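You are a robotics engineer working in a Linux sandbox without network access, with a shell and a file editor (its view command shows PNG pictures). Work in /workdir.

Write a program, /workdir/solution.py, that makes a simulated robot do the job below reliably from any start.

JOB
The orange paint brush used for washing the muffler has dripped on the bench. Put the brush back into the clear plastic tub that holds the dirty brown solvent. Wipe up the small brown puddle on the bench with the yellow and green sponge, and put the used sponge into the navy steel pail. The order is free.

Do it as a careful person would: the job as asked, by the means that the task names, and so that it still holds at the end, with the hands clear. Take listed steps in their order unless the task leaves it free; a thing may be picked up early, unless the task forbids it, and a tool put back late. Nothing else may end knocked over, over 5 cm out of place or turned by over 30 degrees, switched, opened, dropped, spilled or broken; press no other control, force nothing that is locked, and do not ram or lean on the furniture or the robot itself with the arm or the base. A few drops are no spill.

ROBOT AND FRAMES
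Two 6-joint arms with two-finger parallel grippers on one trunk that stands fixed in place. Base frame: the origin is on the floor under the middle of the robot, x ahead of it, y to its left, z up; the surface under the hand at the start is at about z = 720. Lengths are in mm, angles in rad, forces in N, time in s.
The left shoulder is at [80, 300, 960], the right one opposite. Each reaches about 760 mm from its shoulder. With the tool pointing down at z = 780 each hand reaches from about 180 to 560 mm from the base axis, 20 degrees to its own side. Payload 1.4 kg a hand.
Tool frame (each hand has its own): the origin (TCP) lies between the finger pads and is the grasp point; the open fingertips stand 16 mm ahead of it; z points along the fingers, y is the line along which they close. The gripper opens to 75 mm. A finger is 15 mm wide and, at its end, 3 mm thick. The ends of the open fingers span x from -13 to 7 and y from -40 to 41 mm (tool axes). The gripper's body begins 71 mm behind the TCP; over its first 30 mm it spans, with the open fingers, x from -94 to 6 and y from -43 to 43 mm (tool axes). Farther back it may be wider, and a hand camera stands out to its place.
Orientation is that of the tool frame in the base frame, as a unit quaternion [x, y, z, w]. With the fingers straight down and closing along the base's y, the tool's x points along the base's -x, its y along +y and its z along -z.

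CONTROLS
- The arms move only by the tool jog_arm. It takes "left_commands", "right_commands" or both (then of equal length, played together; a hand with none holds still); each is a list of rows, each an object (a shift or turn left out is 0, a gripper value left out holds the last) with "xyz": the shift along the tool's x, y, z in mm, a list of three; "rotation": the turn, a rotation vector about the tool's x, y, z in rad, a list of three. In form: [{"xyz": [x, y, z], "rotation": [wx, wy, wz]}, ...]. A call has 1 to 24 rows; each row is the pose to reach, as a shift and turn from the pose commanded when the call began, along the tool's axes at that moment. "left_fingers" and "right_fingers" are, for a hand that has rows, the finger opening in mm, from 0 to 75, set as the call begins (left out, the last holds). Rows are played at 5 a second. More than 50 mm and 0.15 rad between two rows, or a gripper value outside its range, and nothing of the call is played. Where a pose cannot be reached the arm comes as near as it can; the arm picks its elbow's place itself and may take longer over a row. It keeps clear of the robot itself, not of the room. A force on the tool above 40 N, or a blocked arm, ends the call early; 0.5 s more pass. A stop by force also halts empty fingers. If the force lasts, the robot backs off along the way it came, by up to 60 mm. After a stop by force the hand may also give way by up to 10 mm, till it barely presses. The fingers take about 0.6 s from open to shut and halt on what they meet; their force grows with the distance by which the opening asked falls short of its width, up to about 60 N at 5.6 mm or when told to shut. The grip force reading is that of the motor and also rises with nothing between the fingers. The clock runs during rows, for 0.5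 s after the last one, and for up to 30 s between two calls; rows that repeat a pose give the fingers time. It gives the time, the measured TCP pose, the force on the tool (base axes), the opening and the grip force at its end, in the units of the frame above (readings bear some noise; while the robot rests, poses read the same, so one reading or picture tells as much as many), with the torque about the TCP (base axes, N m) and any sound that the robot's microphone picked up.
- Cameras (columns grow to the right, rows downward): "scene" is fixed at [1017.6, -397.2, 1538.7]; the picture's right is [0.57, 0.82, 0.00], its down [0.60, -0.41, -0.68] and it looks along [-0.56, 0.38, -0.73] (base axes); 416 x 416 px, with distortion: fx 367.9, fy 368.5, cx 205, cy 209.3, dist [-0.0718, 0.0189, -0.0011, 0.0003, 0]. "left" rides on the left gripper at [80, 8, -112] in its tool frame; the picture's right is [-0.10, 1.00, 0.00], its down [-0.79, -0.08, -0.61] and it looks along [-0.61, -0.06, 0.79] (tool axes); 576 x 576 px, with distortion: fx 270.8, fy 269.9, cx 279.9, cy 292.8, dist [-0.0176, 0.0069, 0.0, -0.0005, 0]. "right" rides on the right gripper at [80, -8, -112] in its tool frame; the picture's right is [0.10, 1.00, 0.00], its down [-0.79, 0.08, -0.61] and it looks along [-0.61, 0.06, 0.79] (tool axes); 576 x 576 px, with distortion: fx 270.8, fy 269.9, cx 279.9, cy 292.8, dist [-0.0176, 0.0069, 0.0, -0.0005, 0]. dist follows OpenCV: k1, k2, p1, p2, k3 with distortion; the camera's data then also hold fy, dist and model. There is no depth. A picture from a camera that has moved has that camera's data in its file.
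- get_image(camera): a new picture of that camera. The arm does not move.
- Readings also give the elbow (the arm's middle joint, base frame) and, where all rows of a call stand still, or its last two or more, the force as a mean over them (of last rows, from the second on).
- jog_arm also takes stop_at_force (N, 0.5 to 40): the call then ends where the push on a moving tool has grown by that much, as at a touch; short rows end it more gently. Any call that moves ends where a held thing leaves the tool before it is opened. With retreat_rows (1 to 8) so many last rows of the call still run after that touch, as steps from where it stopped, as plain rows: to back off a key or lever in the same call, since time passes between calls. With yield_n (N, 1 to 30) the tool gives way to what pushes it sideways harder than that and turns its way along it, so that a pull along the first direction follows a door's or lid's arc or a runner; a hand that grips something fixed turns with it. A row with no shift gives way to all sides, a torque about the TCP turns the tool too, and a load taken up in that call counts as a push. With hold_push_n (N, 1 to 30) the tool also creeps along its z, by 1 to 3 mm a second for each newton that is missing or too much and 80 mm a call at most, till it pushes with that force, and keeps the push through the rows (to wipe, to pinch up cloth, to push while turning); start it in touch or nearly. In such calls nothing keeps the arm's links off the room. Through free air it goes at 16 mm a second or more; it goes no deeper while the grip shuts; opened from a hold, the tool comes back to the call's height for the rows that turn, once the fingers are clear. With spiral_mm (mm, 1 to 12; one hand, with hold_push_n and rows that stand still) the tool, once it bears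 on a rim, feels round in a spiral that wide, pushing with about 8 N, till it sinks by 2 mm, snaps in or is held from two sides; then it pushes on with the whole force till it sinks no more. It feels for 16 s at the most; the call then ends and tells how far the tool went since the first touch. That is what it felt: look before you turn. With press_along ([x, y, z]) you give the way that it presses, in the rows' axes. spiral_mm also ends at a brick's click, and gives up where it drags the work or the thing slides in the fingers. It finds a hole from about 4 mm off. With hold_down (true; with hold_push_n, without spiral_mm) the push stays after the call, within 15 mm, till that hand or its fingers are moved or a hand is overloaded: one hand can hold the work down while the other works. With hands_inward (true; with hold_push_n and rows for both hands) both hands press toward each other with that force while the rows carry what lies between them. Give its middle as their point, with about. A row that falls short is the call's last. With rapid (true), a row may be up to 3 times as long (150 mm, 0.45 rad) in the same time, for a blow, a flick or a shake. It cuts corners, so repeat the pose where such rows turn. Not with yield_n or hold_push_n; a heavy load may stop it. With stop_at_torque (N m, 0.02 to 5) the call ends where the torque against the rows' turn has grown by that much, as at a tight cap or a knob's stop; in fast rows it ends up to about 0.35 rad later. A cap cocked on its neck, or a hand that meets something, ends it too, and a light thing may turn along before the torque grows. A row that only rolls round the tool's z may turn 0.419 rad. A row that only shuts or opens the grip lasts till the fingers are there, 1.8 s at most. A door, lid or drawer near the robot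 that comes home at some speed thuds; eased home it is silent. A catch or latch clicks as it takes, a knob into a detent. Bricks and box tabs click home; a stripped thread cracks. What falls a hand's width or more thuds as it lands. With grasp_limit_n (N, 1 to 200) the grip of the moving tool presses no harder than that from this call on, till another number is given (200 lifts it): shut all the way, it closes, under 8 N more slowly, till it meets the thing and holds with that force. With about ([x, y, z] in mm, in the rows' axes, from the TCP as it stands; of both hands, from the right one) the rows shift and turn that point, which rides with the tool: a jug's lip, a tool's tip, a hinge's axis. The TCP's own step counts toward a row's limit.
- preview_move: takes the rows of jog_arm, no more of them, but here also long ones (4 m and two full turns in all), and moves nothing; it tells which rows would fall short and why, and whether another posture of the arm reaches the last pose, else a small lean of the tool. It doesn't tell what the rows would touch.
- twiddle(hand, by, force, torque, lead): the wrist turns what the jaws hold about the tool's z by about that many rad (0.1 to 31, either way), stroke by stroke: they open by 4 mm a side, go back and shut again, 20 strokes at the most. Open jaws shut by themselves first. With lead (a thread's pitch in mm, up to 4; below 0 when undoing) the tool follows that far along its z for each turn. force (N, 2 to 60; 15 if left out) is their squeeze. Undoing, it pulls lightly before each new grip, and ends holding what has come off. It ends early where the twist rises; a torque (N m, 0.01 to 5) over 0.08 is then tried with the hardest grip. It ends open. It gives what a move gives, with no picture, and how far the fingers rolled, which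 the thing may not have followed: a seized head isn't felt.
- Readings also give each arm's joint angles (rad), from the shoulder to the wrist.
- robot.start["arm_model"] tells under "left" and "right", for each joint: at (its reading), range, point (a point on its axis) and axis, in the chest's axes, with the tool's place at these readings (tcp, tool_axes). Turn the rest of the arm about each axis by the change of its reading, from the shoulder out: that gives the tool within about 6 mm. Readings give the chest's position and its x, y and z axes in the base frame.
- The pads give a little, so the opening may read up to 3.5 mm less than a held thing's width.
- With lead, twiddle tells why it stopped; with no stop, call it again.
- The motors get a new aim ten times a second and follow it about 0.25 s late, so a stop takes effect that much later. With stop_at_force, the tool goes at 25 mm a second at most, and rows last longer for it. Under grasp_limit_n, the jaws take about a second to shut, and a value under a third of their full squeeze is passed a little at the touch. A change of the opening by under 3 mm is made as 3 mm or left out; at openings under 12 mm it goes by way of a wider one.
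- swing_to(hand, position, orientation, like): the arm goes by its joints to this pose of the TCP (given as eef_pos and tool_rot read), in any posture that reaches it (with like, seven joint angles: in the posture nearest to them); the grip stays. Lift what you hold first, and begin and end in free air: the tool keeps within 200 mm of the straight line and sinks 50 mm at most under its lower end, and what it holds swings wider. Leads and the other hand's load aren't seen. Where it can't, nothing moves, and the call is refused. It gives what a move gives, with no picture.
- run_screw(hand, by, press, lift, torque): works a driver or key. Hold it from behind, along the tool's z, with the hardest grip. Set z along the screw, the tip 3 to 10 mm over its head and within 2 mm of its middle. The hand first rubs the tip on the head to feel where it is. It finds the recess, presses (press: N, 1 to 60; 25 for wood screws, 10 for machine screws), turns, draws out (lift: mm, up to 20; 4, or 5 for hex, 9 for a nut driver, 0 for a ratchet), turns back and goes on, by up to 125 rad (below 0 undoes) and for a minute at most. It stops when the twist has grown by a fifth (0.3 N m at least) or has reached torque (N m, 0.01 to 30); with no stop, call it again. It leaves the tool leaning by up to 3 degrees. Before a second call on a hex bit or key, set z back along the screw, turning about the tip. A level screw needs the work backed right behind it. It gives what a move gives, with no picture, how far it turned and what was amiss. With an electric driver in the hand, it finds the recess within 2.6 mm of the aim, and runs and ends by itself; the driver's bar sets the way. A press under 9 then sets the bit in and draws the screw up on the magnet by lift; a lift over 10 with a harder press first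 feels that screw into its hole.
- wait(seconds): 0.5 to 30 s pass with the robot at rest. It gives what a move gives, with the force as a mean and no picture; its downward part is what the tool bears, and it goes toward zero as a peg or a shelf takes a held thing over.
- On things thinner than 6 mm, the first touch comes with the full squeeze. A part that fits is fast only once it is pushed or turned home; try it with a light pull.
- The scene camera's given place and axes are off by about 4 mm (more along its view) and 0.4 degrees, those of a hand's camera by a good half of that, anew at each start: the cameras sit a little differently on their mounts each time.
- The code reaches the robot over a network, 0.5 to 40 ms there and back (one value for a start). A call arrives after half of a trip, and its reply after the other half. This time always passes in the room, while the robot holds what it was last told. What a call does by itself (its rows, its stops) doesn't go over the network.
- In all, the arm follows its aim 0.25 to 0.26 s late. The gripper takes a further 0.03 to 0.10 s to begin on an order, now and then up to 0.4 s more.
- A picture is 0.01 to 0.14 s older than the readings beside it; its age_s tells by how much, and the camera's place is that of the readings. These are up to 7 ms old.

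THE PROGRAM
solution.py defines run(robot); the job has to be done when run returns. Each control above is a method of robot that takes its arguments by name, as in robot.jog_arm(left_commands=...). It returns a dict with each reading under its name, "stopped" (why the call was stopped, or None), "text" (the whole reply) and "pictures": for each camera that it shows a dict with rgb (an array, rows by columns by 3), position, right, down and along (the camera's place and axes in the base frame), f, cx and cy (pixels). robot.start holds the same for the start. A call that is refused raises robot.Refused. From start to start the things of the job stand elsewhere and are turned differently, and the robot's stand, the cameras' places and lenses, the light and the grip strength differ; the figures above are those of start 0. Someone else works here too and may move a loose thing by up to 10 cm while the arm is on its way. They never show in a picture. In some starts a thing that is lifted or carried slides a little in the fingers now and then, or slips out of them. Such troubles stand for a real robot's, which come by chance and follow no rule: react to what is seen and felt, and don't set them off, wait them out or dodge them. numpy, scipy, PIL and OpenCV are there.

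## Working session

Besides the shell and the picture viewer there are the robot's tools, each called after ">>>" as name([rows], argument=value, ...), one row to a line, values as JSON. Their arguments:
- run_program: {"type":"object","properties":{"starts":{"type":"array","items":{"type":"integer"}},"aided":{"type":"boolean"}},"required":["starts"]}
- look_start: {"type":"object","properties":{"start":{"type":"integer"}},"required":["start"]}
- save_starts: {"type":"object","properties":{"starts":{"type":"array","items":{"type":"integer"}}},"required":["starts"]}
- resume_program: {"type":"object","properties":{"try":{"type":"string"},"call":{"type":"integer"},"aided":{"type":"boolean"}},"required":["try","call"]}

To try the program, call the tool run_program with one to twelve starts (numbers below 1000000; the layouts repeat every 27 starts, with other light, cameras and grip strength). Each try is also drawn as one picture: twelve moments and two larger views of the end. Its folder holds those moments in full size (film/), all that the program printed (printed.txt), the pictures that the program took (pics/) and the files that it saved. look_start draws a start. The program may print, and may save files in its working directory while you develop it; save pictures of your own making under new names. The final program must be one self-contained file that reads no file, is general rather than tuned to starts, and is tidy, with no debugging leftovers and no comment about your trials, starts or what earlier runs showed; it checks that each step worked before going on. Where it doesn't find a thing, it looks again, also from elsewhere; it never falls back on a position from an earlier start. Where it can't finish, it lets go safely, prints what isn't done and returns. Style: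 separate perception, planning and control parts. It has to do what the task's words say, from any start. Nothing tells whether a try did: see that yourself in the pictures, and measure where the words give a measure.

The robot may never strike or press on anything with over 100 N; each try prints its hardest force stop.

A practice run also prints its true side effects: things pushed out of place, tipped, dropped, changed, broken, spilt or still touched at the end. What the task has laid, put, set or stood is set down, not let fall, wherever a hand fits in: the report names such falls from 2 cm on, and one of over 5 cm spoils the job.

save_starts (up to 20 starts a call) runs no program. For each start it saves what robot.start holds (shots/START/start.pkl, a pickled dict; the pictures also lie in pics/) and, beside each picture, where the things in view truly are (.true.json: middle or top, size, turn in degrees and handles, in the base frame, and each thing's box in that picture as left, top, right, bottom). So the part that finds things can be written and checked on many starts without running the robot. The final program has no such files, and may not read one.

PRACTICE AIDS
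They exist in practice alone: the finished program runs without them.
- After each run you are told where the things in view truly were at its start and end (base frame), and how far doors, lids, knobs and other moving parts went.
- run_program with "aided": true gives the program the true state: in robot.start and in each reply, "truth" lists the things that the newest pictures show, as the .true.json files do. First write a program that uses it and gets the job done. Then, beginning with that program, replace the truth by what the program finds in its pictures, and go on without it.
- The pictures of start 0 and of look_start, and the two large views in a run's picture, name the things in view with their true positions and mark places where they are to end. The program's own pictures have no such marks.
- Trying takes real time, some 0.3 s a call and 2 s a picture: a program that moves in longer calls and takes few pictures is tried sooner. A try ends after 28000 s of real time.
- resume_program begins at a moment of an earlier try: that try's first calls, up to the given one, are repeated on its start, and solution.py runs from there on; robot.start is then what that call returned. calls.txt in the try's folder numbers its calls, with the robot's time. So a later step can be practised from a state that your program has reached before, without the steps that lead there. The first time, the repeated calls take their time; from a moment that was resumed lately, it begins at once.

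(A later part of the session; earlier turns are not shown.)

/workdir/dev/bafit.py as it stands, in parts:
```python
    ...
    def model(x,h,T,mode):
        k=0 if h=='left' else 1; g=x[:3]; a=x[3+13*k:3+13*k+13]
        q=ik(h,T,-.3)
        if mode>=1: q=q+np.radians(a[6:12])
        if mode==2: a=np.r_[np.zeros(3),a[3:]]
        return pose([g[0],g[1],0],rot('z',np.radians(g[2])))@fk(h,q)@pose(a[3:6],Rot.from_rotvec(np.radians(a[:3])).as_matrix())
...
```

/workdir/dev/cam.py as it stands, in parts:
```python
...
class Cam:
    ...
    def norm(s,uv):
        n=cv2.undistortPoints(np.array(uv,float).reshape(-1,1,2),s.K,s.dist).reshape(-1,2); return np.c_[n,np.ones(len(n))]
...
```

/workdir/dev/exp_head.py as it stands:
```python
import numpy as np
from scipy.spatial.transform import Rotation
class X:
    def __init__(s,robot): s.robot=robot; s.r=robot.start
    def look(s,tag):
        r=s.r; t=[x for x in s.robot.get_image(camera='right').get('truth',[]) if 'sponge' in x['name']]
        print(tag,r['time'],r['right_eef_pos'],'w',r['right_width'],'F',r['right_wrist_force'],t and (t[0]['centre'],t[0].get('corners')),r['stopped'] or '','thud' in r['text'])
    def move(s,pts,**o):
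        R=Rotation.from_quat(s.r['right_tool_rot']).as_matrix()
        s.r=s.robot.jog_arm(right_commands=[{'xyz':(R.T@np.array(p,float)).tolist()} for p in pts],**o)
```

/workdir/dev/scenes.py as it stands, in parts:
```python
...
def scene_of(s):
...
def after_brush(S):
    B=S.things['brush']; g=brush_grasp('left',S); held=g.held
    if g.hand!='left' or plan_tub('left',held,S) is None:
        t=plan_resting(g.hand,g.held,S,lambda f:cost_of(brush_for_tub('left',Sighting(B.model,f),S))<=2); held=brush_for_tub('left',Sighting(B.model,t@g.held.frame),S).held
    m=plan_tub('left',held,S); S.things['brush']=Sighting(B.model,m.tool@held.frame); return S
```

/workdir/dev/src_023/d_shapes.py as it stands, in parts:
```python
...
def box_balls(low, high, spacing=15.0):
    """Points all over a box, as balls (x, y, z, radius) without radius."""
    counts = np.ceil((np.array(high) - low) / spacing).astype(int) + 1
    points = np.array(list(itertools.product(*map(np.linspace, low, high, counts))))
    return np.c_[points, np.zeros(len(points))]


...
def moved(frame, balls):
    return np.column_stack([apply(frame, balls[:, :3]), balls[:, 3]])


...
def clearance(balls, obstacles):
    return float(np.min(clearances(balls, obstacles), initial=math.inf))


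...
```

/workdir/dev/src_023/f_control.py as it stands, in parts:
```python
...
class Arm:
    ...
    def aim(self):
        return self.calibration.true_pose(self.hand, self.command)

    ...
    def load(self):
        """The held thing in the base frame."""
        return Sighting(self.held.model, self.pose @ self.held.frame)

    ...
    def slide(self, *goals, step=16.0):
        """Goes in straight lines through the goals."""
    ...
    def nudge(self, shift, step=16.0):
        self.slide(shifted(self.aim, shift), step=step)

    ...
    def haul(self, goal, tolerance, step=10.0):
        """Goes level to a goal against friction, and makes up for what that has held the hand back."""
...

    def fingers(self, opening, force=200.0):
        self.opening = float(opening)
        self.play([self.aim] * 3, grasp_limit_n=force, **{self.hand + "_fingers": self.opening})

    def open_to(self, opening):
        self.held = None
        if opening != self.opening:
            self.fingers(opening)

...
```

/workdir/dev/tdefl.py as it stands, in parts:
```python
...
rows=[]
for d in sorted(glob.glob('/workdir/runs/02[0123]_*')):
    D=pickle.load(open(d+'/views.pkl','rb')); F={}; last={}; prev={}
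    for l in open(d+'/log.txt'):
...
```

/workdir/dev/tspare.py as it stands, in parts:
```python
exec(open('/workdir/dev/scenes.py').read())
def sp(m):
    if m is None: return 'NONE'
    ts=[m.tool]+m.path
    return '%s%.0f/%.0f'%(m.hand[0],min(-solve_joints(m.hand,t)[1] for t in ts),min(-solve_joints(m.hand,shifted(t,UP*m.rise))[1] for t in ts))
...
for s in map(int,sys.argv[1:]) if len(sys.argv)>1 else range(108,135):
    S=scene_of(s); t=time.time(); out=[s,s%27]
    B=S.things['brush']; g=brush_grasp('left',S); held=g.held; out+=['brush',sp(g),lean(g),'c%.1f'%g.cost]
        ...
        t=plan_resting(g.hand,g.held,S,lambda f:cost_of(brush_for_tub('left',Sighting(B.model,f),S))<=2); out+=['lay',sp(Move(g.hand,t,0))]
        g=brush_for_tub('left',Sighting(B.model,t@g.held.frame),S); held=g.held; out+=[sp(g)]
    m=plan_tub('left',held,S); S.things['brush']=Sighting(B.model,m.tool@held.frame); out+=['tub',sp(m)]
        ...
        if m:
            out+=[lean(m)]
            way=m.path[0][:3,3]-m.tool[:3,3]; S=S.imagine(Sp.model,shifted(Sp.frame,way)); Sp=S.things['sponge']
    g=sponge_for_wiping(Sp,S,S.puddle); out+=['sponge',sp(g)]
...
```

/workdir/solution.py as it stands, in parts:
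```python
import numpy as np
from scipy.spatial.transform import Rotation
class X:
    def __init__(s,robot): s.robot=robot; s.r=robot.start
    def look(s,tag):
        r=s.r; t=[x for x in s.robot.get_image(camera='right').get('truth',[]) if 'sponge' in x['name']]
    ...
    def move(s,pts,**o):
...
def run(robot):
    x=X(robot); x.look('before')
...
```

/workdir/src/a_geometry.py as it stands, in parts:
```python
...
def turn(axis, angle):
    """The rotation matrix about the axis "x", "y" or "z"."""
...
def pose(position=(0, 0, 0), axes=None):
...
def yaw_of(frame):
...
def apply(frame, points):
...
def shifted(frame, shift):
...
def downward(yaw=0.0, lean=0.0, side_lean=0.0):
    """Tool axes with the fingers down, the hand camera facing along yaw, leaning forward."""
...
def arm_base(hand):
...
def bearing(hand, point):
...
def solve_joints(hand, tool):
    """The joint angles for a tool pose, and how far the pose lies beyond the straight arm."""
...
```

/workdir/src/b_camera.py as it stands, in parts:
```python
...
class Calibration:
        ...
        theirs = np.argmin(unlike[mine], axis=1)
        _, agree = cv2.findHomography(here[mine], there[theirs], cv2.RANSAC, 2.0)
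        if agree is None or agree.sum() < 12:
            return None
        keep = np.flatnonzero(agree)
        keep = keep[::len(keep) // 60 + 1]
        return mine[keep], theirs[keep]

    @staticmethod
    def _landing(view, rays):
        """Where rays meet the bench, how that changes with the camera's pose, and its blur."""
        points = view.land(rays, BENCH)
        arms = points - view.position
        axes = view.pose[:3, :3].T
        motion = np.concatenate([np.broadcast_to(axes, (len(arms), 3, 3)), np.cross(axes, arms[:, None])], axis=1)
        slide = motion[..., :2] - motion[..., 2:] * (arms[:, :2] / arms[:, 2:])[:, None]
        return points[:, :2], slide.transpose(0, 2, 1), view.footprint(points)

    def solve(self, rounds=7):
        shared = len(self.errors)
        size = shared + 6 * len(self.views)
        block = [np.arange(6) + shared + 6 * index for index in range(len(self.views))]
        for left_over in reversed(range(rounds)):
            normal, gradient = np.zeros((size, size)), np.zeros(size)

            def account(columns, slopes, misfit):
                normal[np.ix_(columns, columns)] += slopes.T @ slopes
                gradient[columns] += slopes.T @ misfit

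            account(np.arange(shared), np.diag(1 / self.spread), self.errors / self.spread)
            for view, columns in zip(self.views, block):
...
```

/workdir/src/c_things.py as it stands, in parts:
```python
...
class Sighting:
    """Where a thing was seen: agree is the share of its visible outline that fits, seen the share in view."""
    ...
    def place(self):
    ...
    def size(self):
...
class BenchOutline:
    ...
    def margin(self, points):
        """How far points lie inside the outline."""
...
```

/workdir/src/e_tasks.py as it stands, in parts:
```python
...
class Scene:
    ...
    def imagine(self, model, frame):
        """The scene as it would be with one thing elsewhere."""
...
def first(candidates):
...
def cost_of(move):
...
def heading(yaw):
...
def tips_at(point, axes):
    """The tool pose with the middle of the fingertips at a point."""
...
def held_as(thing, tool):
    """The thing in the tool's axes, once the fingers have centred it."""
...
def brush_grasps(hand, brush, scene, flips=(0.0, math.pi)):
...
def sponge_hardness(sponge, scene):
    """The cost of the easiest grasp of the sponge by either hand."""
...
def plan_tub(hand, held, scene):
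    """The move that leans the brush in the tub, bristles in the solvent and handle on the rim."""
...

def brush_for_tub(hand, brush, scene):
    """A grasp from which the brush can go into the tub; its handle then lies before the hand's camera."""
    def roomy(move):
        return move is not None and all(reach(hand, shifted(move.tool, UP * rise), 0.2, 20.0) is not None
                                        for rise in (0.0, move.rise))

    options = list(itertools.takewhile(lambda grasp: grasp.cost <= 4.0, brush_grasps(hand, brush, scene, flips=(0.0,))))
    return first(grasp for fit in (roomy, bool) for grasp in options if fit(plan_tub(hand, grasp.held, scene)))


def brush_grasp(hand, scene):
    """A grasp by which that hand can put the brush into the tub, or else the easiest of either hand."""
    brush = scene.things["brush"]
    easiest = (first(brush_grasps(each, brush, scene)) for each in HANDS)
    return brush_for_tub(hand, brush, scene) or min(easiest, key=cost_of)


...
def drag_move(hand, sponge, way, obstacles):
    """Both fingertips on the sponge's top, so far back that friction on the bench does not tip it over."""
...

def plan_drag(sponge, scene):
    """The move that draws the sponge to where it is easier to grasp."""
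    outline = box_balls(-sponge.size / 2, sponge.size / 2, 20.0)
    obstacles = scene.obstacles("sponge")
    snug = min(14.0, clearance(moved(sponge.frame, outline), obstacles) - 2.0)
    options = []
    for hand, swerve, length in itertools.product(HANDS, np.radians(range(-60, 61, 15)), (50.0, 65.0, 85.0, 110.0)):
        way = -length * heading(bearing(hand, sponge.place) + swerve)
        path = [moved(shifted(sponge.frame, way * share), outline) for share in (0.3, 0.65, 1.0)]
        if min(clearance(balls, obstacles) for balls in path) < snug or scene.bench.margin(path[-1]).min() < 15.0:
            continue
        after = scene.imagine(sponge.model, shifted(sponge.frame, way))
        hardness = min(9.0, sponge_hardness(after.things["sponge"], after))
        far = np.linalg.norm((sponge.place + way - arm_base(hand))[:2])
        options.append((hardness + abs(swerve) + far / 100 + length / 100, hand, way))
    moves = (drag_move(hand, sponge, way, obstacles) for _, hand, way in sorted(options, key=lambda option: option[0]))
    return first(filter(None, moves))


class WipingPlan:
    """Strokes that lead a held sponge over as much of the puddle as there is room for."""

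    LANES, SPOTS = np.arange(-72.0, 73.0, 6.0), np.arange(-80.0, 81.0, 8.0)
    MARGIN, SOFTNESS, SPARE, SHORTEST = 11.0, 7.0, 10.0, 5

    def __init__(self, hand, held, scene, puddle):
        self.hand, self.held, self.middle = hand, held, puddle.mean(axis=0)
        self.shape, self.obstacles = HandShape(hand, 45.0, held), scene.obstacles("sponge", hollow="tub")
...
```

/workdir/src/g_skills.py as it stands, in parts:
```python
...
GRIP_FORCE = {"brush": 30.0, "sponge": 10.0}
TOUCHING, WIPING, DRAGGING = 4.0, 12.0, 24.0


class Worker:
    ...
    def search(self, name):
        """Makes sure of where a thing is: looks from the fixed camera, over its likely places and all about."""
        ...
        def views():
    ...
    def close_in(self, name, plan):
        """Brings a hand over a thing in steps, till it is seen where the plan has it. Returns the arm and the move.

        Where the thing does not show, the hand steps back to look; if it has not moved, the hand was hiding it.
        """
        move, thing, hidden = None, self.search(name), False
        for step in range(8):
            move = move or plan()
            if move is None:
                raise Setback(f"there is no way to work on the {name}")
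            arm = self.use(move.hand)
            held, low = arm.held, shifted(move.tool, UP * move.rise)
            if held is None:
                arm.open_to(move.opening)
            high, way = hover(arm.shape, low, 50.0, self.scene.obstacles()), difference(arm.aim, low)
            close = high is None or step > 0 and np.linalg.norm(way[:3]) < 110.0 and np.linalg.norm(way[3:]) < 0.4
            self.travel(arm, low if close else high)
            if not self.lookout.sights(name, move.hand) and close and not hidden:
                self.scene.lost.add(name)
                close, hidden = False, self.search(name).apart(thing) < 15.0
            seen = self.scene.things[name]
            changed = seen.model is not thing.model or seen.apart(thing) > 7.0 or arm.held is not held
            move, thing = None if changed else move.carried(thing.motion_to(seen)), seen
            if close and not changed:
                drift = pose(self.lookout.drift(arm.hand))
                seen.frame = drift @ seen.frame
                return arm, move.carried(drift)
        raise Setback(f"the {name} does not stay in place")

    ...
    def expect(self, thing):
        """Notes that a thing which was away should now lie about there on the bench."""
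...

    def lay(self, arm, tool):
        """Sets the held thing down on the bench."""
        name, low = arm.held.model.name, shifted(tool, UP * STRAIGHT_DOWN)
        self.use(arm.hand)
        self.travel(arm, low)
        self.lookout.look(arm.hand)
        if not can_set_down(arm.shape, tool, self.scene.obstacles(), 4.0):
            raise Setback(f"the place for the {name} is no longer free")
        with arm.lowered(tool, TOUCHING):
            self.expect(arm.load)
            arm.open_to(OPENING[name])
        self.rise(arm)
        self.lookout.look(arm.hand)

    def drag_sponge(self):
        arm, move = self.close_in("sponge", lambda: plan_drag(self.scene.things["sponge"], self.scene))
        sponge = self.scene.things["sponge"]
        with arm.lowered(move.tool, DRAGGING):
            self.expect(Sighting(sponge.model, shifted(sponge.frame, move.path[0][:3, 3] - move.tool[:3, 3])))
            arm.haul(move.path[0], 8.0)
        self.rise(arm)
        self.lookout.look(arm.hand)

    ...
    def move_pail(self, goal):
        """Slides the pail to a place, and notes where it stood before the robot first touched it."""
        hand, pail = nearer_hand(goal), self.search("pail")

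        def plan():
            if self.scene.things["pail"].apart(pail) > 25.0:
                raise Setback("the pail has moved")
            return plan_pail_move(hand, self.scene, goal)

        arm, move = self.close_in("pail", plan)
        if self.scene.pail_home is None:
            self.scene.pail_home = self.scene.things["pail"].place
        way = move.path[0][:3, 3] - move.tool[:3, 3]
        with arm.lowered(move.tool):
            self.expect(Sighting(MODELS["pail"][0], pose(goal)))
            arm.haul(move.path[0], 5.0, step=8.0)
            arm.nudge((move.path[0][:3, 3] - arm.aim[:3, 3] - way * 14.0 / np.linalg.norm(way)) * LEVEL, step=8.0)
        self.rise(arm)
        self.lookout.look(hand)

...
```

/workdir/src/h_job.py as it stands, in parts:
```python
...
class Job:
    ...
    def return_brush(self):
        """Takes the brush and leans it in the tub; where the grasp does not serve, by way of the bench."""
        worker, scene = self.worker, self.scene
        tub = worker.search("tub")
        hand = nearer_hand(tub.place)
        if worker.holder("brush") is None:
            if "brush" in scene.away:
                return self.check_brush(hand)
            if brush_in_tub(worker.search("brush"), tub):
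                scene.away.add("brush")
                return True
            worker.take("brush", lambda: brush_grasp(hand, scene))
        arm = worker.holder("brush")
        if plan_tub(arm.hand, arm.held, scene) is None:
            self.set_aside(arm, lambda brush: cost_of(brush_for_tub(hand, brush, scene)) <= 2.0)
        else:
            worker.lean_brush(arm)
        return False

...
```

>>> resume_program(try="025_start2704", call=327, aided=true)

```text
start 2704: the program ran to its end; ended at 541 s after 7 calls; force stops 0; side effects: navy pail was pushed out of place; picture: runs/027_start2704/film.png
truly, at the start (base frame, mm): orange paint brush middle [463.0, -213.0, 726.0], turned 127.0 degrees; clear plastic tub middle [511.0, 185.0, 749.0], turned 110.0 degrees; sponge middle [685.0, 56.0, 736.0]; navy steel pail middle [785.0, -157.0, 795.0], turned 175.0 degrees; chrome heat shield middle [775.0, 235.0, 728.0], turned -76.0 degrees
truly, at the end (base frame, mm): orange paint brush middle [488.0, 172.0, 762.0], turned 20.0 degrees; clear plastic tub middle [511.0, 185.0, 749.0], turned 110.0 degrees; sponge middle [551.0, -167.0, 740.0]; navy steel pail middle [559.0, -203.0, 795.0], turned 174.0 degrees; exhaust paint lid middle [775.0, 105.0, 722.0], turned -90.0 degrees; copper exhaust gasket middle [850.0, 50.0, 722.0], turned -90.0 degrees; nut middle [910.0, 50.0, 724.0], turned -70.0 degrees
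before 537.0 [539.2, -158.5, 766.3] w 32.9 F [-5.0, -0.8, 1.2] ([547.0, -184.0, 744.0], [[592.0, -216.0, 753.0], [556.0, -133.0, 744.0], [506.0, -154.0, 744.0], [536.0, -238.0, 753.0]])  False
open 538.6 [538.7, -158.3, 761.1] w 75.0 F [-1.7, -0.5, 0.1] ([547.0, -183.0, 740.0], [[592.0, -214.0, 753.0], [559.0, -131.0, 727.0], [503.0, -153.0, 727.0], [536.0, -236.0, 727.0]])  False
up30 540.0 [533.6, -159.4, 776.4] w 75.0 F [4.5, 1.3, -2.4] ([544.0, -182.0, 744.0], [[588.0, -213.0, 733.0], [558.0, -129.0, 737.0], [499.0, -151.0, 756.0], [530.0, -235.0, 752.0]])  False
up60 541.4 [536.1, -159.2, 812.4] w 75.0 F [7.5, 2.1, -1.1] ([551.0, -167.0, 740.0], [[597.0, -196.0, 753.0], [561.0, -114.0, 753.0], [506.0, -138.0, 753.0], [542.0, -220.0, 753.0]])  False
```

```bash
cd /workdir && python3 -c "
import cv2,numpy as np,glob
fs=sorted(glob.glob('runs/027_start2704/pics/*right.png'),key=lambda f:int(f.split('/')[-1].split('_')[0])); print(fs)
a=[cv2.imread(f)[120:400,150:430] for f in fs[-4:]]
im=np.hstack([cv2.resize(x,(400,400),interpolation=cv2.INTER_CUBIC) for x in a]); cv2.imwrite('v/a.png',(255*(im/255.)**.5).astype(np.uint8))"; cat dev/exp_head.py - > solution.py <<'EOF'
def run(robot):
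    x=X(robot)
    x.move([(0,0,0)]*3,right_fingers=75,grasp_limit_n=200)
    x.move([(0,0,0)]+[(0.03*z,0.02*z,z) for z in np.linspace(8.5,100,12)]); x.look('up100')
EOF
```

```text
['runs/027_start2704/pics/375_right.png', 'runs/027_start2704/pics/377_right.png', 'runs/027_start2704/pics/379_right.png', 'runs/027_start2704/pics/381_right.png']
```

View /workdir/v/a.png

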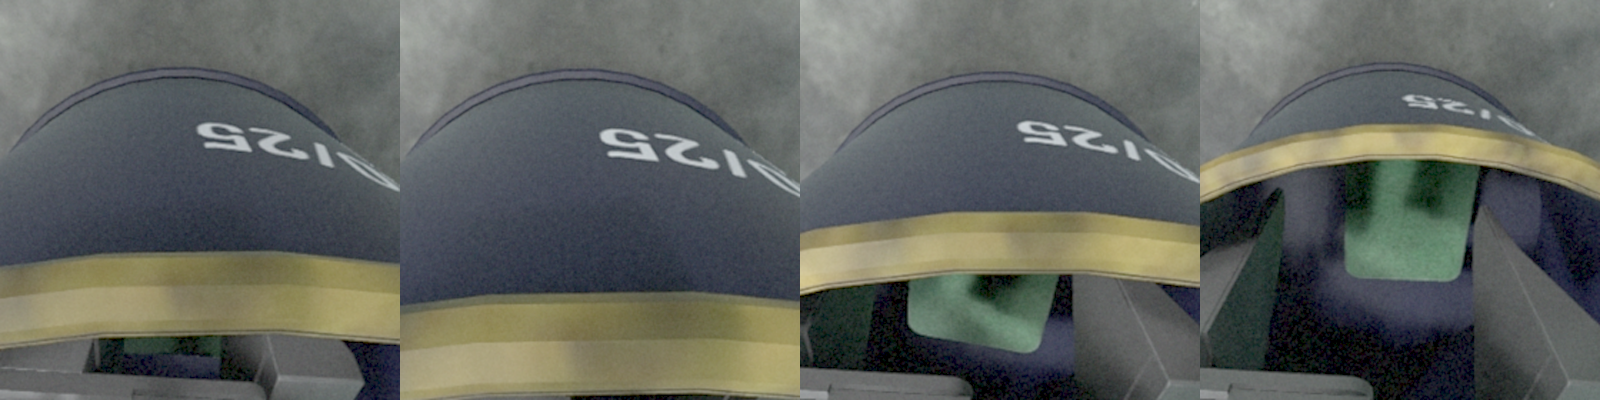

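>>> resume_program(try="025_start2704", call=327, aided=true)

```text
start 2704: the program ran to its end; ended at 541 s after 3 calls; force stops 0; side effects: navy pail was pushed out of place; picture: runs/028_start2704/film.png
truly, at the start (base frame, mm): orange paint brush middle [463.0, -213.0, 726.0], turned 127.0 degrees; clear plastic tub middle [511.0, 185.0, 749.0], turned 110.0 degrees; sponge middle [685.0, 56.0, 736.0]; navy steel pail middle [785.0, -157.0, 795.0], turned 175.0 degrees; chrome heat shield middle [775.0, 235.0, 728.0], turned -76.0 degrees
truly, at the end (base frame, mm): orange paint brush middle [488.0, 172.0, 762.0], turned 20.0 degrees; clear plastic tub middle [511.0, 185.0, 749.0], turned 110.0 degrees; sponge middle [547.0, -183.0, 740.0]; navy steel pail middle [559.0, -203.0, 795.0], turned 174.0 degrees; exhaust paint lid middle [775.0, 105.0, 722.0], turned -90.0 degrees; copper exhaust gasket middle [850.0, 50.0, 722.0], turned -90.0 degrees; nut middle [910.0, 50.0, 724.0], turned -70.0 degrees
up100 541.0 [543.0, -157.6, 827.3] w 75.0 F [3.6, 0.0, -1.4] ([547.0, -183.0, 740.0], [[592.0, -214.0, 753.0], [559.0, -131.0, 741.0], [503.0, -153.0, 727.0], [536.0, -236.0, 727.0]])  False
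```

```bash
cd /workdir && cat dev/exp_head.py - > solution.py <<'EOF'
def run(robot):
    x=X(robot); x.look('top')
    x.move([(0,0,0)]*3,right_fingers=0,grasp_limit_n=10); x.look('shut')
    x.move([(-0.008*z,-0.008*z,-z) for z in np.linspace(10,173,18)]+[(-1.4,-1.4,-173)]); x.look('down')
    x.move([(0,0,0)]*3,right_fingers=75,grasp_limit_n=200); x.look('open')
    x.move([(0,0,0)]+[(0.03*z,0.02*z,z) for z in np.linspace(9,45,5)]+[(1.35,.9,45)]); x.look('up45')
    x.move([(0,0,0)]*3,right_fingers=0,grasp_limit_n=10); x.look('shut')
EOF
```

```text
(no output)
```

>>> resume_program(try="025_start2704", call=329, aided=true)

```text
start 2704: the program ran to its end; ended at 563 s after 11 calls; force stops 0; side effects: navy pail was pushed out of place; sponge was dropped, not set down; sponge was let fall 15 cm into its place; picture: runs/029_start2704/film.png
truly, at the start (base frame, mm): orange paint brush middle [463.0, -213.0, 726.0], turned 127.0 degrees; clear plastic tub middle [511.0, 185.0, 749.0], turned 110.0 degrees; sponge middle [685.0, 56.0, 736.0]; navy steel pail middle [785.0, -157.0, 795.0], turned 175.0 degrees; chrome heat shield middle [775.0, 235.0, 728.0], turned -76.0 degrees
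truly, at the end (base frame, mm): orange paint brush middle [488.0, 172.0, 762.0], turned 20.0 degrees; clear plastic tub middle [511.0, 185.0, 749.0], turned 110.0 degrees; sponge middle [577.0, -226.0, 740.0]; navy steel pail middle [558.0, -203.0, 795.0], turned 174.0 degrees; exhaust paint lid middle [775.0, 105.0, 722.0], turned -90.0 degrees; copper exhaust gasket middle [850.0, 50.0, 722.0], turned -90.0 degrees; nut middle [910.0, 50.0, 724.0], turned -70.0 degrees
top 543.3 [538.3, -157.9, 921.2] w 75.0 F [11.3, 1.6, 1.1] ([555.0, -179.0, 900.0], [[600.0, -212.0, 894.0], [572.0, -127.0, 893.0], [511.0, -146.0, 905.0], [539.0, -232.0, 906.0]])  False
shut 549.1 [538.6, -158.5, 925.3] w 0.0 F [-0.6, 0.9, -0.7] ([578.0, -226.0, 740.0], [[612.0, -184.0, 753.0], [553.0, -178.0, 753.0], [543.0, -267.0, 753.0], [603.0, -274.0, 753.0]])  False
down 553.5 [543.5, -158.2, 764.2] w 0.0 F [0.6, 1.6, 1.5] ([578.0, -226.0, 740.0], [[612.0, -184.0, 753.0], [553.0, -178.0, 753.0], [543.0, -267.0, 753.0], [603.0, -274.0, 753.0]])  False
open 555.0 [542.4, -157.8, 761.8] w 74.7 F [-0.9, -0.2, 2.1] ([578.0, -226.0, 740.0], [[612.0, -184.0, 753.0], [553.0, -178.0, 753.0], [543.0, -267.0, 753.0], [603.0, -274.0, 753.0]])  False
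up45 557.0 [537.7, -158.7, 791.6] w 74.7 F [3.2, -0.2, -1.8] ([577.0, -226.0, 740.0], [[611.0, -184.0, 753.0], [552.0, -178.0, 753.0], [542.0, -267.0, 753.0], [602.0, -273.0, 753.0]])  False
shut 562.8 [538.6, -158.5, 794.1] w 0.0 F [4.0, 0.9, -1.0] ([577.0, -226.0, 740.0], [[611.0, -184.0, 753.0], [552.0, -178.0, 753.0], [542.0, -267.0, 753.0], [602.0, -273.0, 753.0]])  False
```

```bash
cd /workdir && cat dev/exp_head.py - > solution.py <<'EOF'
def run(robot):
    x=X(robot); x.look('top')
    x.r=robot.wait(seconds=8); x.look('waited')
    x.move([(-0.008*z,-0.008*z,-z) for z in np.linspace(10,140,15)]+[(-1.4,-1.4,-140)]); x.look('down')
    x.move([(0,0,0)]*3,right_fingers=60,grasp_limit_n=10); x.look('60')
    x.move([(0,0,0)]*3,right_fingers=0,grasp_limit_n=10); x.look('shut')
EOF
```

```text
(no output)
```

>>> resume_program(try="025_start2704", call=329, aided=true)

```text
start 2704: the program ran to its end; ended at 562 s after 9 calls; force stops 0; side effects: navy pail was pushed out of place; picture: runs/030_start2704/film.png
truly, at the start (base frame, mm): orange paint brush middle [463.0, -213.0, 726.0], turned 127.0 degrees; clear plastic tub middle [511.0, 185.0, 749.0], turned 110.0 degrees; sponge middle [685.0, 56.0, 736.0]; navy steel pail middle [785.0, -157.0, 795.0], turned 175.0 degrees; chrome heat shield middle [775.0, 235.0, 728.0], turned -76.0 degrees
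truly, at the end (base frame, mm): orange paint brush middle [488.0, 172.0, 762.0], turned 20.0 degrees; clear plastic tub middle [511.0, 185.0, 749.0], turned 110.0 degrees; sponge middle [574.0, -170.0, 756.0]; navy steel pail middle [559.0, -203.0, 795.0], turned 174.0 degrees; exhaust paint lid middle [775.0, 105.0, 722.0], turned -90.0 degrees; copper exhaust gasket middle [850.0, 50.0, 722.0], turned -90.0 degrees; nut middle [910.0, 50.0, 724.0], turned -70.0 degrees
top 543.3 [538.3, -157.9, 921.2] w 75.0 F [11.3, 1.6, 1.1] ([555.0, -179.0, 900.0], [[600.0, -212.0, 894.0], [572.0, -127.0, 893.0], [511.0, -146.0, 905.0], [539.0, -232.0, 906.0]])  False
waited 551.9 [538.3, -158.2, 921.4] w 75.0 F [4.7, 0.7, -0.1] ([556.0, -179.0, 899.0], [[600.0, -212.0, 894.0], [573.0, -127.0, 893.0], [511.0, -146.0, 904.0], [539.0, -232.0, 904.0]])  False
down 555.7 [542.7, -157.5, 796.0] w 75.0 F [-1.9, -0.5, 1.0] ([562.0, -179.0, 777.0], [[606.0, -212.0, 778.0], [579.0, -127.0, 771.0], [517.0, -146.0, 776.0], [544.0, -232.0, 782.0]])  False
60 557.4 [542.7, -157.5, 795.7] w 60.1 F [-2.8, 0.1, 0.8] ([574.0, -170.0, 756.0], [[611.0, -210.0, 765.0], [599.0, -121.0, 767.0], [537.0, -129.0, 746.0], [549.0, -218.0, 746.0]])  False
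shut 562.2 [542.8, -157.7, 795.1] w 0.0 F [-0.9, 0.3, 1.4] ([574.0, -170.0, 756.0], [[611.0, -210.0, 765.0], [599.0, -121.0, 767.0], [537.0, -129.0, 746.0], [550.0, -218.0, 746.0]])  False
```

```bash
cd /workdir && cat > dev/runscene.py <<'EOF'
exec(open('/workdir/dev/scenes.py').read())
def run_scene(run,upto,s):
    V=pickle.load(open(glob.glob('/workdir/runs/'+run.replace('_','_start'))[0]+'/views.pkl','rb'))
    S=scene_of(108+s%27); S.lost=set()
    for v in V[:upto+3]:
        for n,f in v['found'].items():
            if v['camera']!='scene' or n=='pail': S.things[n]=Sighting(MODELS[n][0],f)
    return S
EOF
cat > /tmp/t.py <<'EOF'
exec(open('/workdir/dev/runscene.py').read())
S=run_scene('025_2704',20,2704); B=S.things['brush']; T=S.things['tub']
print(T.place,np.degrees(yaw_of(T.frame)),B.place)
for lean in range(-20,41,5):
    tool=B.frame@tips_at((BRUSH_NECK-3,0,6-11),downward(0,np.radians(lean),0)); h=held_as(B,tool)
    m=plan_tub('left',h,S)
    print(lean,'pitch %.0f'%np.degrees(np.arcsin(h.frame[2,0])),h.frame[:3,3],m and (np.degrees(solve_joints('left',m.tool)[0]),np.degrees(solve_joints('left',shifted(m.tool,UP*m.rise))[0]),'%.0f'%solve_joints('left',m.tool)[1],'yaw %.0f'%np.degrees(yaw_of(m.tool@h.frame))))
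print([(round(g.cost,1),round(np.degrees(np.arcsin(g.held.frame[2,0])))) for g in itertools.islice(brush_grasps('left',B,S,(0.0,)),30)])
EOF
OMP_NUM_THREADS=1 python3 /tmp/t.py; grep -B8 -A12 '>> lean_brush' runs/025_start2704/log.txt | cut -c1-220
```

```text
[515. 192. 720.] 20.559710041637132 [444. -33. 726.]
-20 pitch -20 [-14.   0.   7.] None
-15 pitch -15 [-15.  -0.   8.] None
-10 pitch -10 [-16.   0.   9.] None
-5 pitch -5 [-17.   0.  10.] None
0 pitch 0 [-17.   0.  11.] None
5 pitch 5 [-17.   0.  12.] None
10 pitch 10 [-18.  -0.  14.] (array([ -8.,  60.,  64.,  60., -13., -31.]), array([ -8.,  54.,  56.,  73., -13., -31.]), '-49', 'yaw 21')
15 pitch 15 [-18.   0.  15.] (array([-12.,  61.,  60.,  64.,  -3., -32.]), array([-12.,  57.,  50.,  78.,  -3., -32.]), '-41', 'yaw 21')
20 pitch 20 [-18.  -0.  16.] (array([-13.,  56.,  69.,  56.,  -0., -34.]), array([-13.,  50.,  61.,  69.,  -0., -34.]), '-59', 'yaw 21')
25 pitch 25 [-18.  -0.  17.] (array([-14.,  51.,  77.,  48.,   3., -35.]), array([-14.,  45.,  69.,  62.,   3., -35.]), '-77', 'yaw 21')
30 pitch 30 [-18.  -0.  19.] (array([-15.,  47.,  84.,  41.,   6., -35.]), array([-15.,  41.,  77.,  55.,   6., -35.]), '-95', 'yaw 21')
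35 pitch 35 [-17.   0.  20.] (array([-16.,  44.,  91.,  34.,   9., -36.]), array([-16.,  36.,  84.,  48.,   9., -36.]), '-113', 'yaw 21')
40 pitch 40 [-17.   0.  21.] (array([-18.,  41.,  97.,  27.,  12., -37.]), array([-18.,  33.,  91.,  41.,  12., -37.]), '-131', 'yaw 21')
[(0.5, 5), (1.0, 10), (1.5, 15), (2.0, 0), (2.0, 20), (2.0, 0), (2.5, 5), (3.0, 10), (3.4, 10), (3.5, 15), (3.5, 15), (3.8, -5), (4.0, 0), (4.0, 20), (4.0, 20), (4.5, -5), (4.5, 5), (4.5, 15), (4.5, 25), (5.0, 0), (5.0, 10), (5.0, 20), (5.5, 5), (5.5, 15), (5.5, 25), (6.0, 10), (6.0, 10), (6.0, 20), (6.0, 20), (6.0, 30)]
  LOOK 55 left R1.6/2.9 brush [442.  -28.8 726. ] y-91 a0.99 s1.00 e1.7 d[-2.   7.2]
  = drift [ 1.  -0.7]
    l t264.9 __enter__>lowered>follow>slide n5 R6.3 pos [442.5 -10.2 751.4] err [ 2.3 -3.6  8.2] F [-0.1, -0.8, 0.9] w 50.5 g 0.0  
    l t266.3 __enter__>lowered>follow>slide n4 R3.4 pos [443.4 -10.1 735.1] err [ 2.4 -3.9 10.9] F [-1.6, 0.6, 4.3] w 50.5 g 0.5  
    l t269.2 return_brush>g>take>fingers n3 R8.6 pos [441.6 -10.  734.6] err [ 0.6 -3.9 10.4] F [2.9, -3.7, 3.7] w 15.5 g 26.7  
    l t271.1 __exit__>lowered>nudge>slide n7 R8.7 pos [436.1  -4.8 769.8] err [-4.9  1.4 -8.4] F [1.1, -0.7, -2.1] w 15.5 g 27.4  
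  LOOK 56 left R1.8/3.1 
      held brush [-17.5   0.   12.1] pitch 10.7 load [435.5 -24.1 760.9] truth {'centre': [434.0, -31.0, 760.0], 'size': [187.0, 28.0, 12.0], 'yaw': -92.0, 'tilt': 2}
>> lean_brush t271
  plan tub ('left', array([476.4, 182.3, 777.8]), 'lean 13', 'cost 0.0') 0.0s
    l t279.0 close_in>close_in>travel>swing n27 R26.5 pos [475.9 182.5 900.6] err [-0.5  0.2 -5.2] F [-0.3, -1.0, -2.3] w 15.5 g 26.3  
  LOOK 57 left R1.5/2.8 tub [504.  191.9 720. ] y21 a1.00 s0.39 e2.7 d[-7.   6.9] | sponge [675.   68.4 736. ] y112 a0.99 s0.67 e3.7 d[-10.   12.4]
      held brush [-17.5   0.   12.1] pitch 10.7 load [490.5 186.4 886.7] truth {'centre': [491.0, 172.0, 888.0], 'size': [187.0, 28.0, 12.0], 'yaw': 20.0, 'tilt': 22}
  plan tub ('left', array([469.7, 178.9, 777.2]), 'lean 10', 'cost 0.0') 0.0s
    l t281.9 close_in>close_in>travel>swing n4 R8.8 pos [470.7 179.2 859.3] err [1.  0.2 4.1] F [-13.0, 2.6, -1.9] w 15.5 g 27.0  
  LOOK 58 left R1.6/3.0 tub [504.3 190.8 720. ] y21 a1.00 s0.25 e3.7 d[-6.7  5.8] | sponge [674.9  68.2 736. ] y111 a0.99 s0.56 e3.5 d[-10.1  12.2]
      held brush [-17.5   0.   12.1] pitch 10.7 load [485.3 184.4 844.6] truth {'centre': [487.0, 172.0, 845.0], 'size': [187.0, 28.0, 12.0], 'yaw': 20.0, 'tilt': 20}
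  = drift [-0.2  0.6]
    l t285.9 __enter__>lowered>follow>slide n10 R12.8 pos [472.  178.7 794.3] err [ 3.5 -0.6  6.1] F [-0.8, 0.4, 1.1] w 15.5 g 27.0  
    l t287.2 __enter__>lowered>follow>slide n4 R6.8 pos [470.7 179.4 777.4] err [ 4.7 -0.7  8.3] F [3.0, 0.1, 2.9] w 15.5 g 27.3  
    l t289.0 g>lean_brush>open_to>fingers n3 R8.6 pos [470.5 179.8 778.4] err [ 4.5 -0.3  9.3] F [0.7, -0.1, 0.4] w 35.6 g 0.1  
```

```bash
cd /workdir && python3 - <<'EOF'
import glob,re
D=[]
for d in sorted(glob.glob('runs/02[0-5]_*/')):
    try: L=open(d+'log.txt').read().split('\n')
    except: continue
    lean=None
    for l in L:
        m=re.search(r"plan brush \(.*'lean (\d+)'",l)
        if m: lean=int(m.group(1))
        m=re.search(r'held brush \[([^\]]*)\] pitch (\S+)',l)
        if m and lean is not None: D.append((round(float(m.group(2))-lean),lean)); lean=None
print(sorted(D))
EOF
python3 - <<'EOF'
p='/workdir/src/e_tasks.py'; s=open(p).read()
old=s[s.index('def brush_for_tub'):s.index('def brush_grasp(')]
new='''def brush_for_tub(hand, brush, scene):
    """A grasp from which the brush can go into the tub, if possible also when it comes to sit tilted in the fingers."""
    def serves(grasp, tolerance):
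        helds = (Sighting(brush.model, pose(axes=turn("y", tilt)) @ grasp.held.frame) for tilt in (tolerance, -tolerance))
        return all(plan_tub(hand, held, scene) for held in helds)

    options = list(itertools.takewhile(lambda grasp: grasp.cost <= 4.0, brush_grasps(hand, brush, scene, flips=(0.0,))))
    return first(grasp for tolerance in (0.16, 0.08, 0.0) for grasp in options if serves(grasp, tolerance))


'''
s=s.replace(old,new)
old=s[s.index('def plan_drag'):s.index('class WipingPlan')]
new='''def plan_drag(sponge, scene):
    """The move that slides the sponge to where it is easier to grasp, even if it ends a little off that place."""
    outline = box_balls(-sponge.size / 2, sponge.size / 2, 20.0)
    obstacles = scene.obstacles("sponge")
    snug = min(14.0, clearance(moved(sponge.frame, outline), obstacles) - 2.0)
    options = []
    for hand, swerve, length in itertools.product(HANDS, np.radians(range(-180, 180, 15)), (35, 50, 65, 85, 110)):
        way = -length * heading(bearing(hand, sponge.place) + swerve)
        path = [moved(shifted(sponge.frame, way * share), outline) for share in (0.3, 0.65, 1.0)]
        if min(clearance(balls, obstacles) for balls in path) > snug and scene.bench.margin(path[-1]).min() > 15.0:
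            far = np.linalg.norm((sponge.place + way - arm_base(hand))[:2])
            options.append((swerve ** 2 + (far + length) / 100, hand, way))
    best, least = None, math.inf
    for cost, hand, way in sorted(options, key=lambda option: option[0]):
        for yaw in np.arange(4) * math.pi / 2:
            if cost < least:
                end = Sighting(sponge.model, shifted(sponge.frame, way + 14.0 * heading(yaw_of(sponge.frame) + yaw)))
                cost += min(sponge_hardness(end, scene), 14.0) / 4
        move = drag_move(hand, sponge, way, obstacles) if cost < least else None
        if move is not None:
            best, least = move, cost
    return best


'''
s=s.replace(old,new); open(p,'w').write(s)
p='/workdir/src/h_job.py'; s=open(p).read(); s=s.replace('cost_of(brush_for_tub(hand, brush, scene)) <= 2.0','cost_of(brush_for_tub(hand, brush, scene)) <= 3.0'); open(p,'w').write(s)
p='/workdir/dev/tspare.py'; s=open(p).read(); s=s.replace('S))<=2)','S))<=3)').replace("out+=[sp(g)]","out+=[sp(g),lean(g)]").replace("out+=[lean(m)]\n","out+=[lean(m),(m.path[0]-m.tool)[:2,3],'T%.0f'%(time.time()-t)]\n"); open(p,'w').write(s)
EOF
time (OMP_NUM_THREADS=1 python3 dev/tspare.py $(seq 108 121) > /tmp/a.txt 2>&1 &  OMP_NUM_THREADS=1 python3 dev/tspare.py $(seq 122 134) > /tmp/b.txt 2>&1; wait); cat /tmp/a.txt /tmp/b.txt | sed 's/| pull.*//'
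```

```text
[(-51, 25), (-30, 15), (-12, 12), (-12, 12), (-11, 5), (-11, 5), (-10, 5), (-10, 5), (-10, 5), (-5, 10), (-5, 10), (-5, 10), (-5, 10), (-5, 10), (-5, 10), (-5, 15), (-5, 20), (-5, 20), (-4, 10), (-4, 10), (-4, 20), (-4, 30), (-4, 30), (-3, 20), (-3, 25), (-1, 0), (-1, 0), (-1, 0), (-1, 0), (-1, 0), (-1, 0), (-1, 10), (0, 0), (0, 0), (0, 0), (0, 0), (0, 0), (0, 0), (0, 0), (0, 0), (0, 0), (0, 0), (0, 0), (0, 0), (0, 0), (0, 0), (0, 0), (0, 0), (0, 0), (0, 0), (0, 0), (0, 0), (0, 0), (0, 0), (0, 0), (0, 0), (0, 0), (0, 0), (0, 5), (0, 5), (0, 5), (0, 10), (0, 10), (0, 10), (0, 10), (0, 10), (0, 15), (0, 15), (1, 0), (1, 0), (1, 0), (1, 0), (1, 0), (1, 0), (1, 0), (1, 0), (1, 0), (1, 0), (1, 0), (1, 10), (1, 10), (1, 15), (1, 20), (1, 25), (2, 25)]
108 0 brush l23/21 L25 c2.5 tub l188/165 | h4.0 sponge l26/24 L12 c4.0 cov 1.00 ['l14/11', 'l17/14'] 
109 1 brush r183/180 L0 c0.0 lay r101/98 l135/132 L5 tub l129/114 | h2.9 sponge l18/16 L8 c2.9 cov 1.00 ['l17/14', 'l20/17', 'l12/9'] 
110 2 brush r125/122 L5 c0.5 lay r64/62 l79/77 L5 tub l34/21 | h5.7 sponge l25/25 L45 c5.7 cov 1.00 ['l93/87', 'l147/143'] 
111 3 brush r86/84 L0 c0.0 lay r45/43 l85/82 L20 tub l59/43 | h4.5 sponge l23/23 L45 c4.5 cov 1.00 ['l61/56', 'l126/123', 'l207/203'] 
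Traceback (most recent call last):
  File "/workdir/dev/tspare.py", line 18, in <module>
    out+=[lean(m),(m.path[0]-m.tool)[:2,3],'T%.0f'%(time.time()-t)]
                                           ~~~~~~~^^~~~~~~~~~~~~~~
TypeError: only length-1 arrays can be converted to Python scalars
Traceback (most recent call last):
  File "/workdir/dev/tspare.py", line 18, in <module>
    out+=[lean(m),(m.path[0]-m.tool)[:2,3],'T%.0f'%(time.time()-t)]
                                           ~~~~~~~^^~~~~~~~~~~~~~~
TypeError: only length-1 arrays can be converted to Python scalars
real	0m14.365s
user	0m15.724s
sys	0m0.114s
```

```bash
cd /workdir && sed -i "s/S=scene_of(s); t=time.time(); out/S=scene_of(s); t0=time.time(); out/; s/(time.time()-t)/(time.time()-t0)/" dev/tspare.py && time (OMP_NUM_THREADS=1 python3 dev/tspare.py $(seq 108 121) > /tmp/a.txt 2>&1 &  OMP_NUM_THREADS=1 python3 dev/tspare.py $(seq 122 134) > /tmp/b.txt 2>&1; wait); cat /tmp/a.txt /tmp/b.txt | sed 's/| pull.*//'
```

```text
108 0 brush l23/21 L25 c2.5 tub l188/165 | h4.0 sponge l26/24 L12 c4.0 cov 1.00 ['l14/11', 'l17/14'] 
109 1 brush r183/180 L0 c0.0 lay r101/98 l135/132 L5 tub l129/114 | h2.9 sponge l18/16 L8 c2.9 cov 1.00 ['l17/14', 'l20/17', 'l12/9'] 
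110 2 brush r125/122 L5 c0.5 lay r64/62 l79/77 L5 tub l34/21 | h5.7 sponge l25/25 L45 c5.7 cov 1.00 ['l93/87', 'l147/143'] 
111 3 brush r86/84 L0 c0.0 lay r45/43 l85/82 L20 tub l59/43 | h4.5 sponge l23/23 L45 c4.5 cov 1.00 ['l61/56', 'l126/123', 'l207/203'] 
112 4 brush r124/121 L0 c0.0 lay r76/74 l32/29 L15 tub l49/34 | h11.0 drag l28/28 L50 [-107.    9.] T8 sponge l22/19 L25 c2.5 cov 1.00 ['l34/31', 'l20/18', 'l33/30'] 
113 5 brush r113/111 L0 c0.0 lay r49/46 l79/77 L5 tub l137/121 | h4.0 sponge l30/29 L40 c4.0 cov 1.00 ['l66/65', 'l49/47'] 
114 6 brush r183/180 L0 c0.0 lay r94/91 l79/76 L5 tub l92/78 | h4.0 sponge l22/19 L12 c4.0 cov 1.00 ['l14/11', 'l11/8', 'l10/8', 'l10/7'] 
115 7 brush l29/26 L15 c1.5 tub l122/104 | h2.5 sponge l30/28 L25 c2.5 cov 1.00 ['l99/96', 'l26/23'] 
116 8 brush r200/196 L0 c0.0 lay r94/91 l79/76 L5 tub l105/91 | h5.1 sponge l17/15 L13 c5.1 cov 1.00 ['l26/17', 'l10/7', 'l11/8'] 
117 9 brush r233/229 L0 c0.0 lay r112/109 l58/56 L5 tub l130/114 | h4.5 sponge r24/25 L45 c4.5 cov 1.00 ['r135/132', 'r111/108', 'r188/184'] 
118 10 brush r88/85 L0 c0.0 lay r76/74 l32/29 L15 tub l78/61 | hinf drag l20/16 L40 [-63.  53.] T8 sponge l12/9 L16 c5.1 cov 1.00 ['l11/8', 'l36/33', 'l11/8'] 
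119 11 brush r195/192 L0 c0.0 lay r178/175 l76/73 L5 tub l113/98 | h2.1 sponge l20/17 L20 c2.1 cov 1.00 ['l63/52', 'l125/121', 'l114/102'] 
120 12 brush l19/18 L30 c3.1 tub l194/170 | h0.0 sponge l69/66 L0 c0.0 cov 1.00 ['l17/15', 'l15/12'] 
121 13 brush r126/123 L0 c0.0 lay r84/82 l73/70 L5 tub l91/77 | h4.7 sponge l23/22 L35 c4.7 cov 1.00 ['l40/38', 'l31/29', 'l149/147'] 
122 14 brush r101/99 L0 c0.0 lay r49/46 l122/120 L20 tub l39/23 | hinf drag l19/15 L35 [-100.   33.] T1 sponge l20/17 L0 c0.0 cov 1.00 ['l15/12', 'l11/9'] 
123 15 brush r76/73 L0 c0.0 lay r40/37 l30/27 L5 tub l79/65 | h4.7 sponge l23/20 L28 c6.5 cov 1.00 ['l30/27', 'l15/13'] 
124 16 brush l31/28 L5 c0.5 tub l170/153 | h1.0 sponge l25/22 L10 c1.0 cov 1.00 ['l52/49', 'l38/35'] 
125 17 brush r68/67 L15 c1.5 lay r22/21 l79/76 L5 tub l126/111 | h2.6 sponge l17/14 L6 c2.6 cov 1.00 ['l14/11', 'l12/9', 'l11/8', 'l12/9'] 
126 18 brush l30/28 L30 c3.0 tub l213/188 | h2.3 sponge l19/16 L20 c2.3 cov 1.00 ['l102/99', 'l108/105'] 
127 19 brush l30/28 L12 c4.0 tub l67/55 | h5.5 sponge l21/19 L25 c5.5 cov 1.00 ['l88/85', 'l81/71'] 
128 20 brush r232/228 L0 c0.0 lay r143/140 l35/32 L10 tub l165/146 | h2.5 sponge l25/23 L25 c2.5 cov 1.00 ['l30/27', 'l40/38'] 
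129 21 brush r86/83 L5 c0.5 lay r79/76 l139/136 L20 tub l66/49 | h7.7 drag l19/17 L40 [-94.  50.] T3 sponge l19/17 L10 c1.2 cov 1.00 ['l13/11', 'l11/9', 'l11/9', 'l11/9'] 
130 22 brush l50/47 L5 c0.5 tub l125/109 | h2.0 sponge l23/20 L20 c2.0 cov 0.99 ['l88/85', 'l27/24', 'l116/104', 'l110/99'] 
131 23 brush r92/90 L0 c0.0 lay r78/76 l47/45 L10 tub l69/54 | hinf drag l18/18 L50 [-106.   19.] T11 sponge l15/12 L30 c4.1 cov 1.00 ['l16/14', 'l14/12'] 
132 24 brush l76/73 L5 c0.5 tub l151/134 | h0.5 sponge l20/18 L5 c0.5 cov 1.00 ['l16/14', 'l15/13', 'l10/8'] 
133 25 brush l78/75 L10 c1.0 tub l55/40 | h2.5 sponge l24/22 L25 c2.5 cov 1.00 ['l84/81', 'l15/13', 'l144/141'] 
134 26 brush r223/220 L0 c0.0 lay r94/91 l79/76 L5 tub l124/109 | h2.3 sponge l19/16 L6 c2.3 cov 1.00 ['l15/12', 'l13/10', 'l10/7'] 
real	0m42.286s
user	1m20.903s
sys	0m0.116s
```

```bash
cd /workdir && python3 - <<'EOF'
p='src/f_control.py'; s=open(p).read()
s=s.replace('''    def fingers(self, opening, force=200.0):''','''    def ease(self, goal):
        """Takes the aim level back to a goal after a haul, so that the hand does not spring on when it is lifted."""
        self.nudge((goal[:3, 3] - self.aim[:3, 3]) * LEVEL, step=8.0)

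    def fingers(self, opening, force=200.0):''')
open(p,'w').write(s)
p='src/g_skills.py'; s=open(p).read()
s=s.replace('''    def lay(self, arm, tool):''','''    @staticmethod
    def let_go(arm):
        """Opens the fingers. A sponge may cling to one of them, so they are shut just above it, which sheds it."""
        name, bottom = arm.held.model.name, arm.aim
        rise = BENCH + PAIL_FLOOR + arm.held.size[2] + 8.0 + SAG - apply(bottom, PAD)[2]
        for _ in range(3 if name == "sponge" else 0):
            arm.open_to(OPENING[name])
            arm.nudge(UP * max(rise, 0.0), step=10.0)
            arm.fingers(SHEDDING, GRIP_FORCE[name])
            if arm.width < SHEDDING + 5.0:
                break
            arm.slide(bottom)
        arm.open_to(OPENING[name])

    def lay(self, arm, tool):''')
s=s.replace('''            self.expect(arm.load)
            arm.open_to(OPENING[name])
''','''            self.expect(arm.load)
            self.let_go(arm)
''')
s=s.replace('''            arm.haul(move.path[0], 8.0)
''','''            arm.haul(move.path[0], 8.0)
            arm.ease(move.path[0])
''')
s=s.replace('''            arm.nudge((move.path[0][:3, 3] - arm.aim[:3, 3] - way * 14.0 / np.linalg.norm(way)) * LEVEL, step=8.0)
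''','''            arm.ease(shifted(move.path[0], -way * 14.0 / np.linalg.norm(way)))
''')
s=s.replace('''            arm.open_to(move.opening)
        finally:
            arm.slide(*gone[::-1], step=10.0)
''','''            self.let_go(arm)
        finally:
            arm.slide(*[tool for tool in gone[::-1] if tool[2, 3] > arm.aim[2, 3]], step=10.0)
''')
s=s.replace('''TOUCHING, WIPING, DRAGGING = 4.0, 12.0, 24.0
''','''TOUCHING, WIPING, DRAGGING = 4.0, 12.0, 24.0
SHEDDING = 20.0
''')
open(p,'w').write(s)
EOF
./build.sh a-h && python3 dev/unused.py solution.py; cat > /tmp/t.py <<'EOF'
exec(open('/workdir/dev/runscene.py').read())
S=after_brush(scene_of(118)); R=run_scene('025_2710',23,2710); S.things['sponge']=R.things['sponge']; S.things['tub']=R.things['tub']
for k in range(3):
    Sp=S.things['sponge']; h=sponge_hardness(Sp,S); print(Sp.place,h)
    if h<=HARD_GRASP: break
    t=time.time(); m=plan_drag(Sp,S); print(m and (m.hand,(m.path[0]-m.tool)[:2,3],np.degrees(np.arccos(-m.tool[2,2]))),time.time()-t)
    if not m: break
    S=S.imagine(Sp.model,shifted(Sp.frame,(m.path[0]-m.tool)[:3,3]))
EOF
OMP_NUM_THREADS=1 python3 /tmp/t.py
```

```text
unused arg edged colours
unused arg support frame
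long [1251] lines 2191
[582. 232. 736.] inf
('left', array([ 31., -40.]), np.float64(15.000000000000018)) 13.659331560134888
[612. 193. 736.] 8.75818439308863
('left', array([-3., 50.]), np.float64(20.00000000000001)) 4.777629613876343
[609. 243. 736.] 4.247158237736801
```

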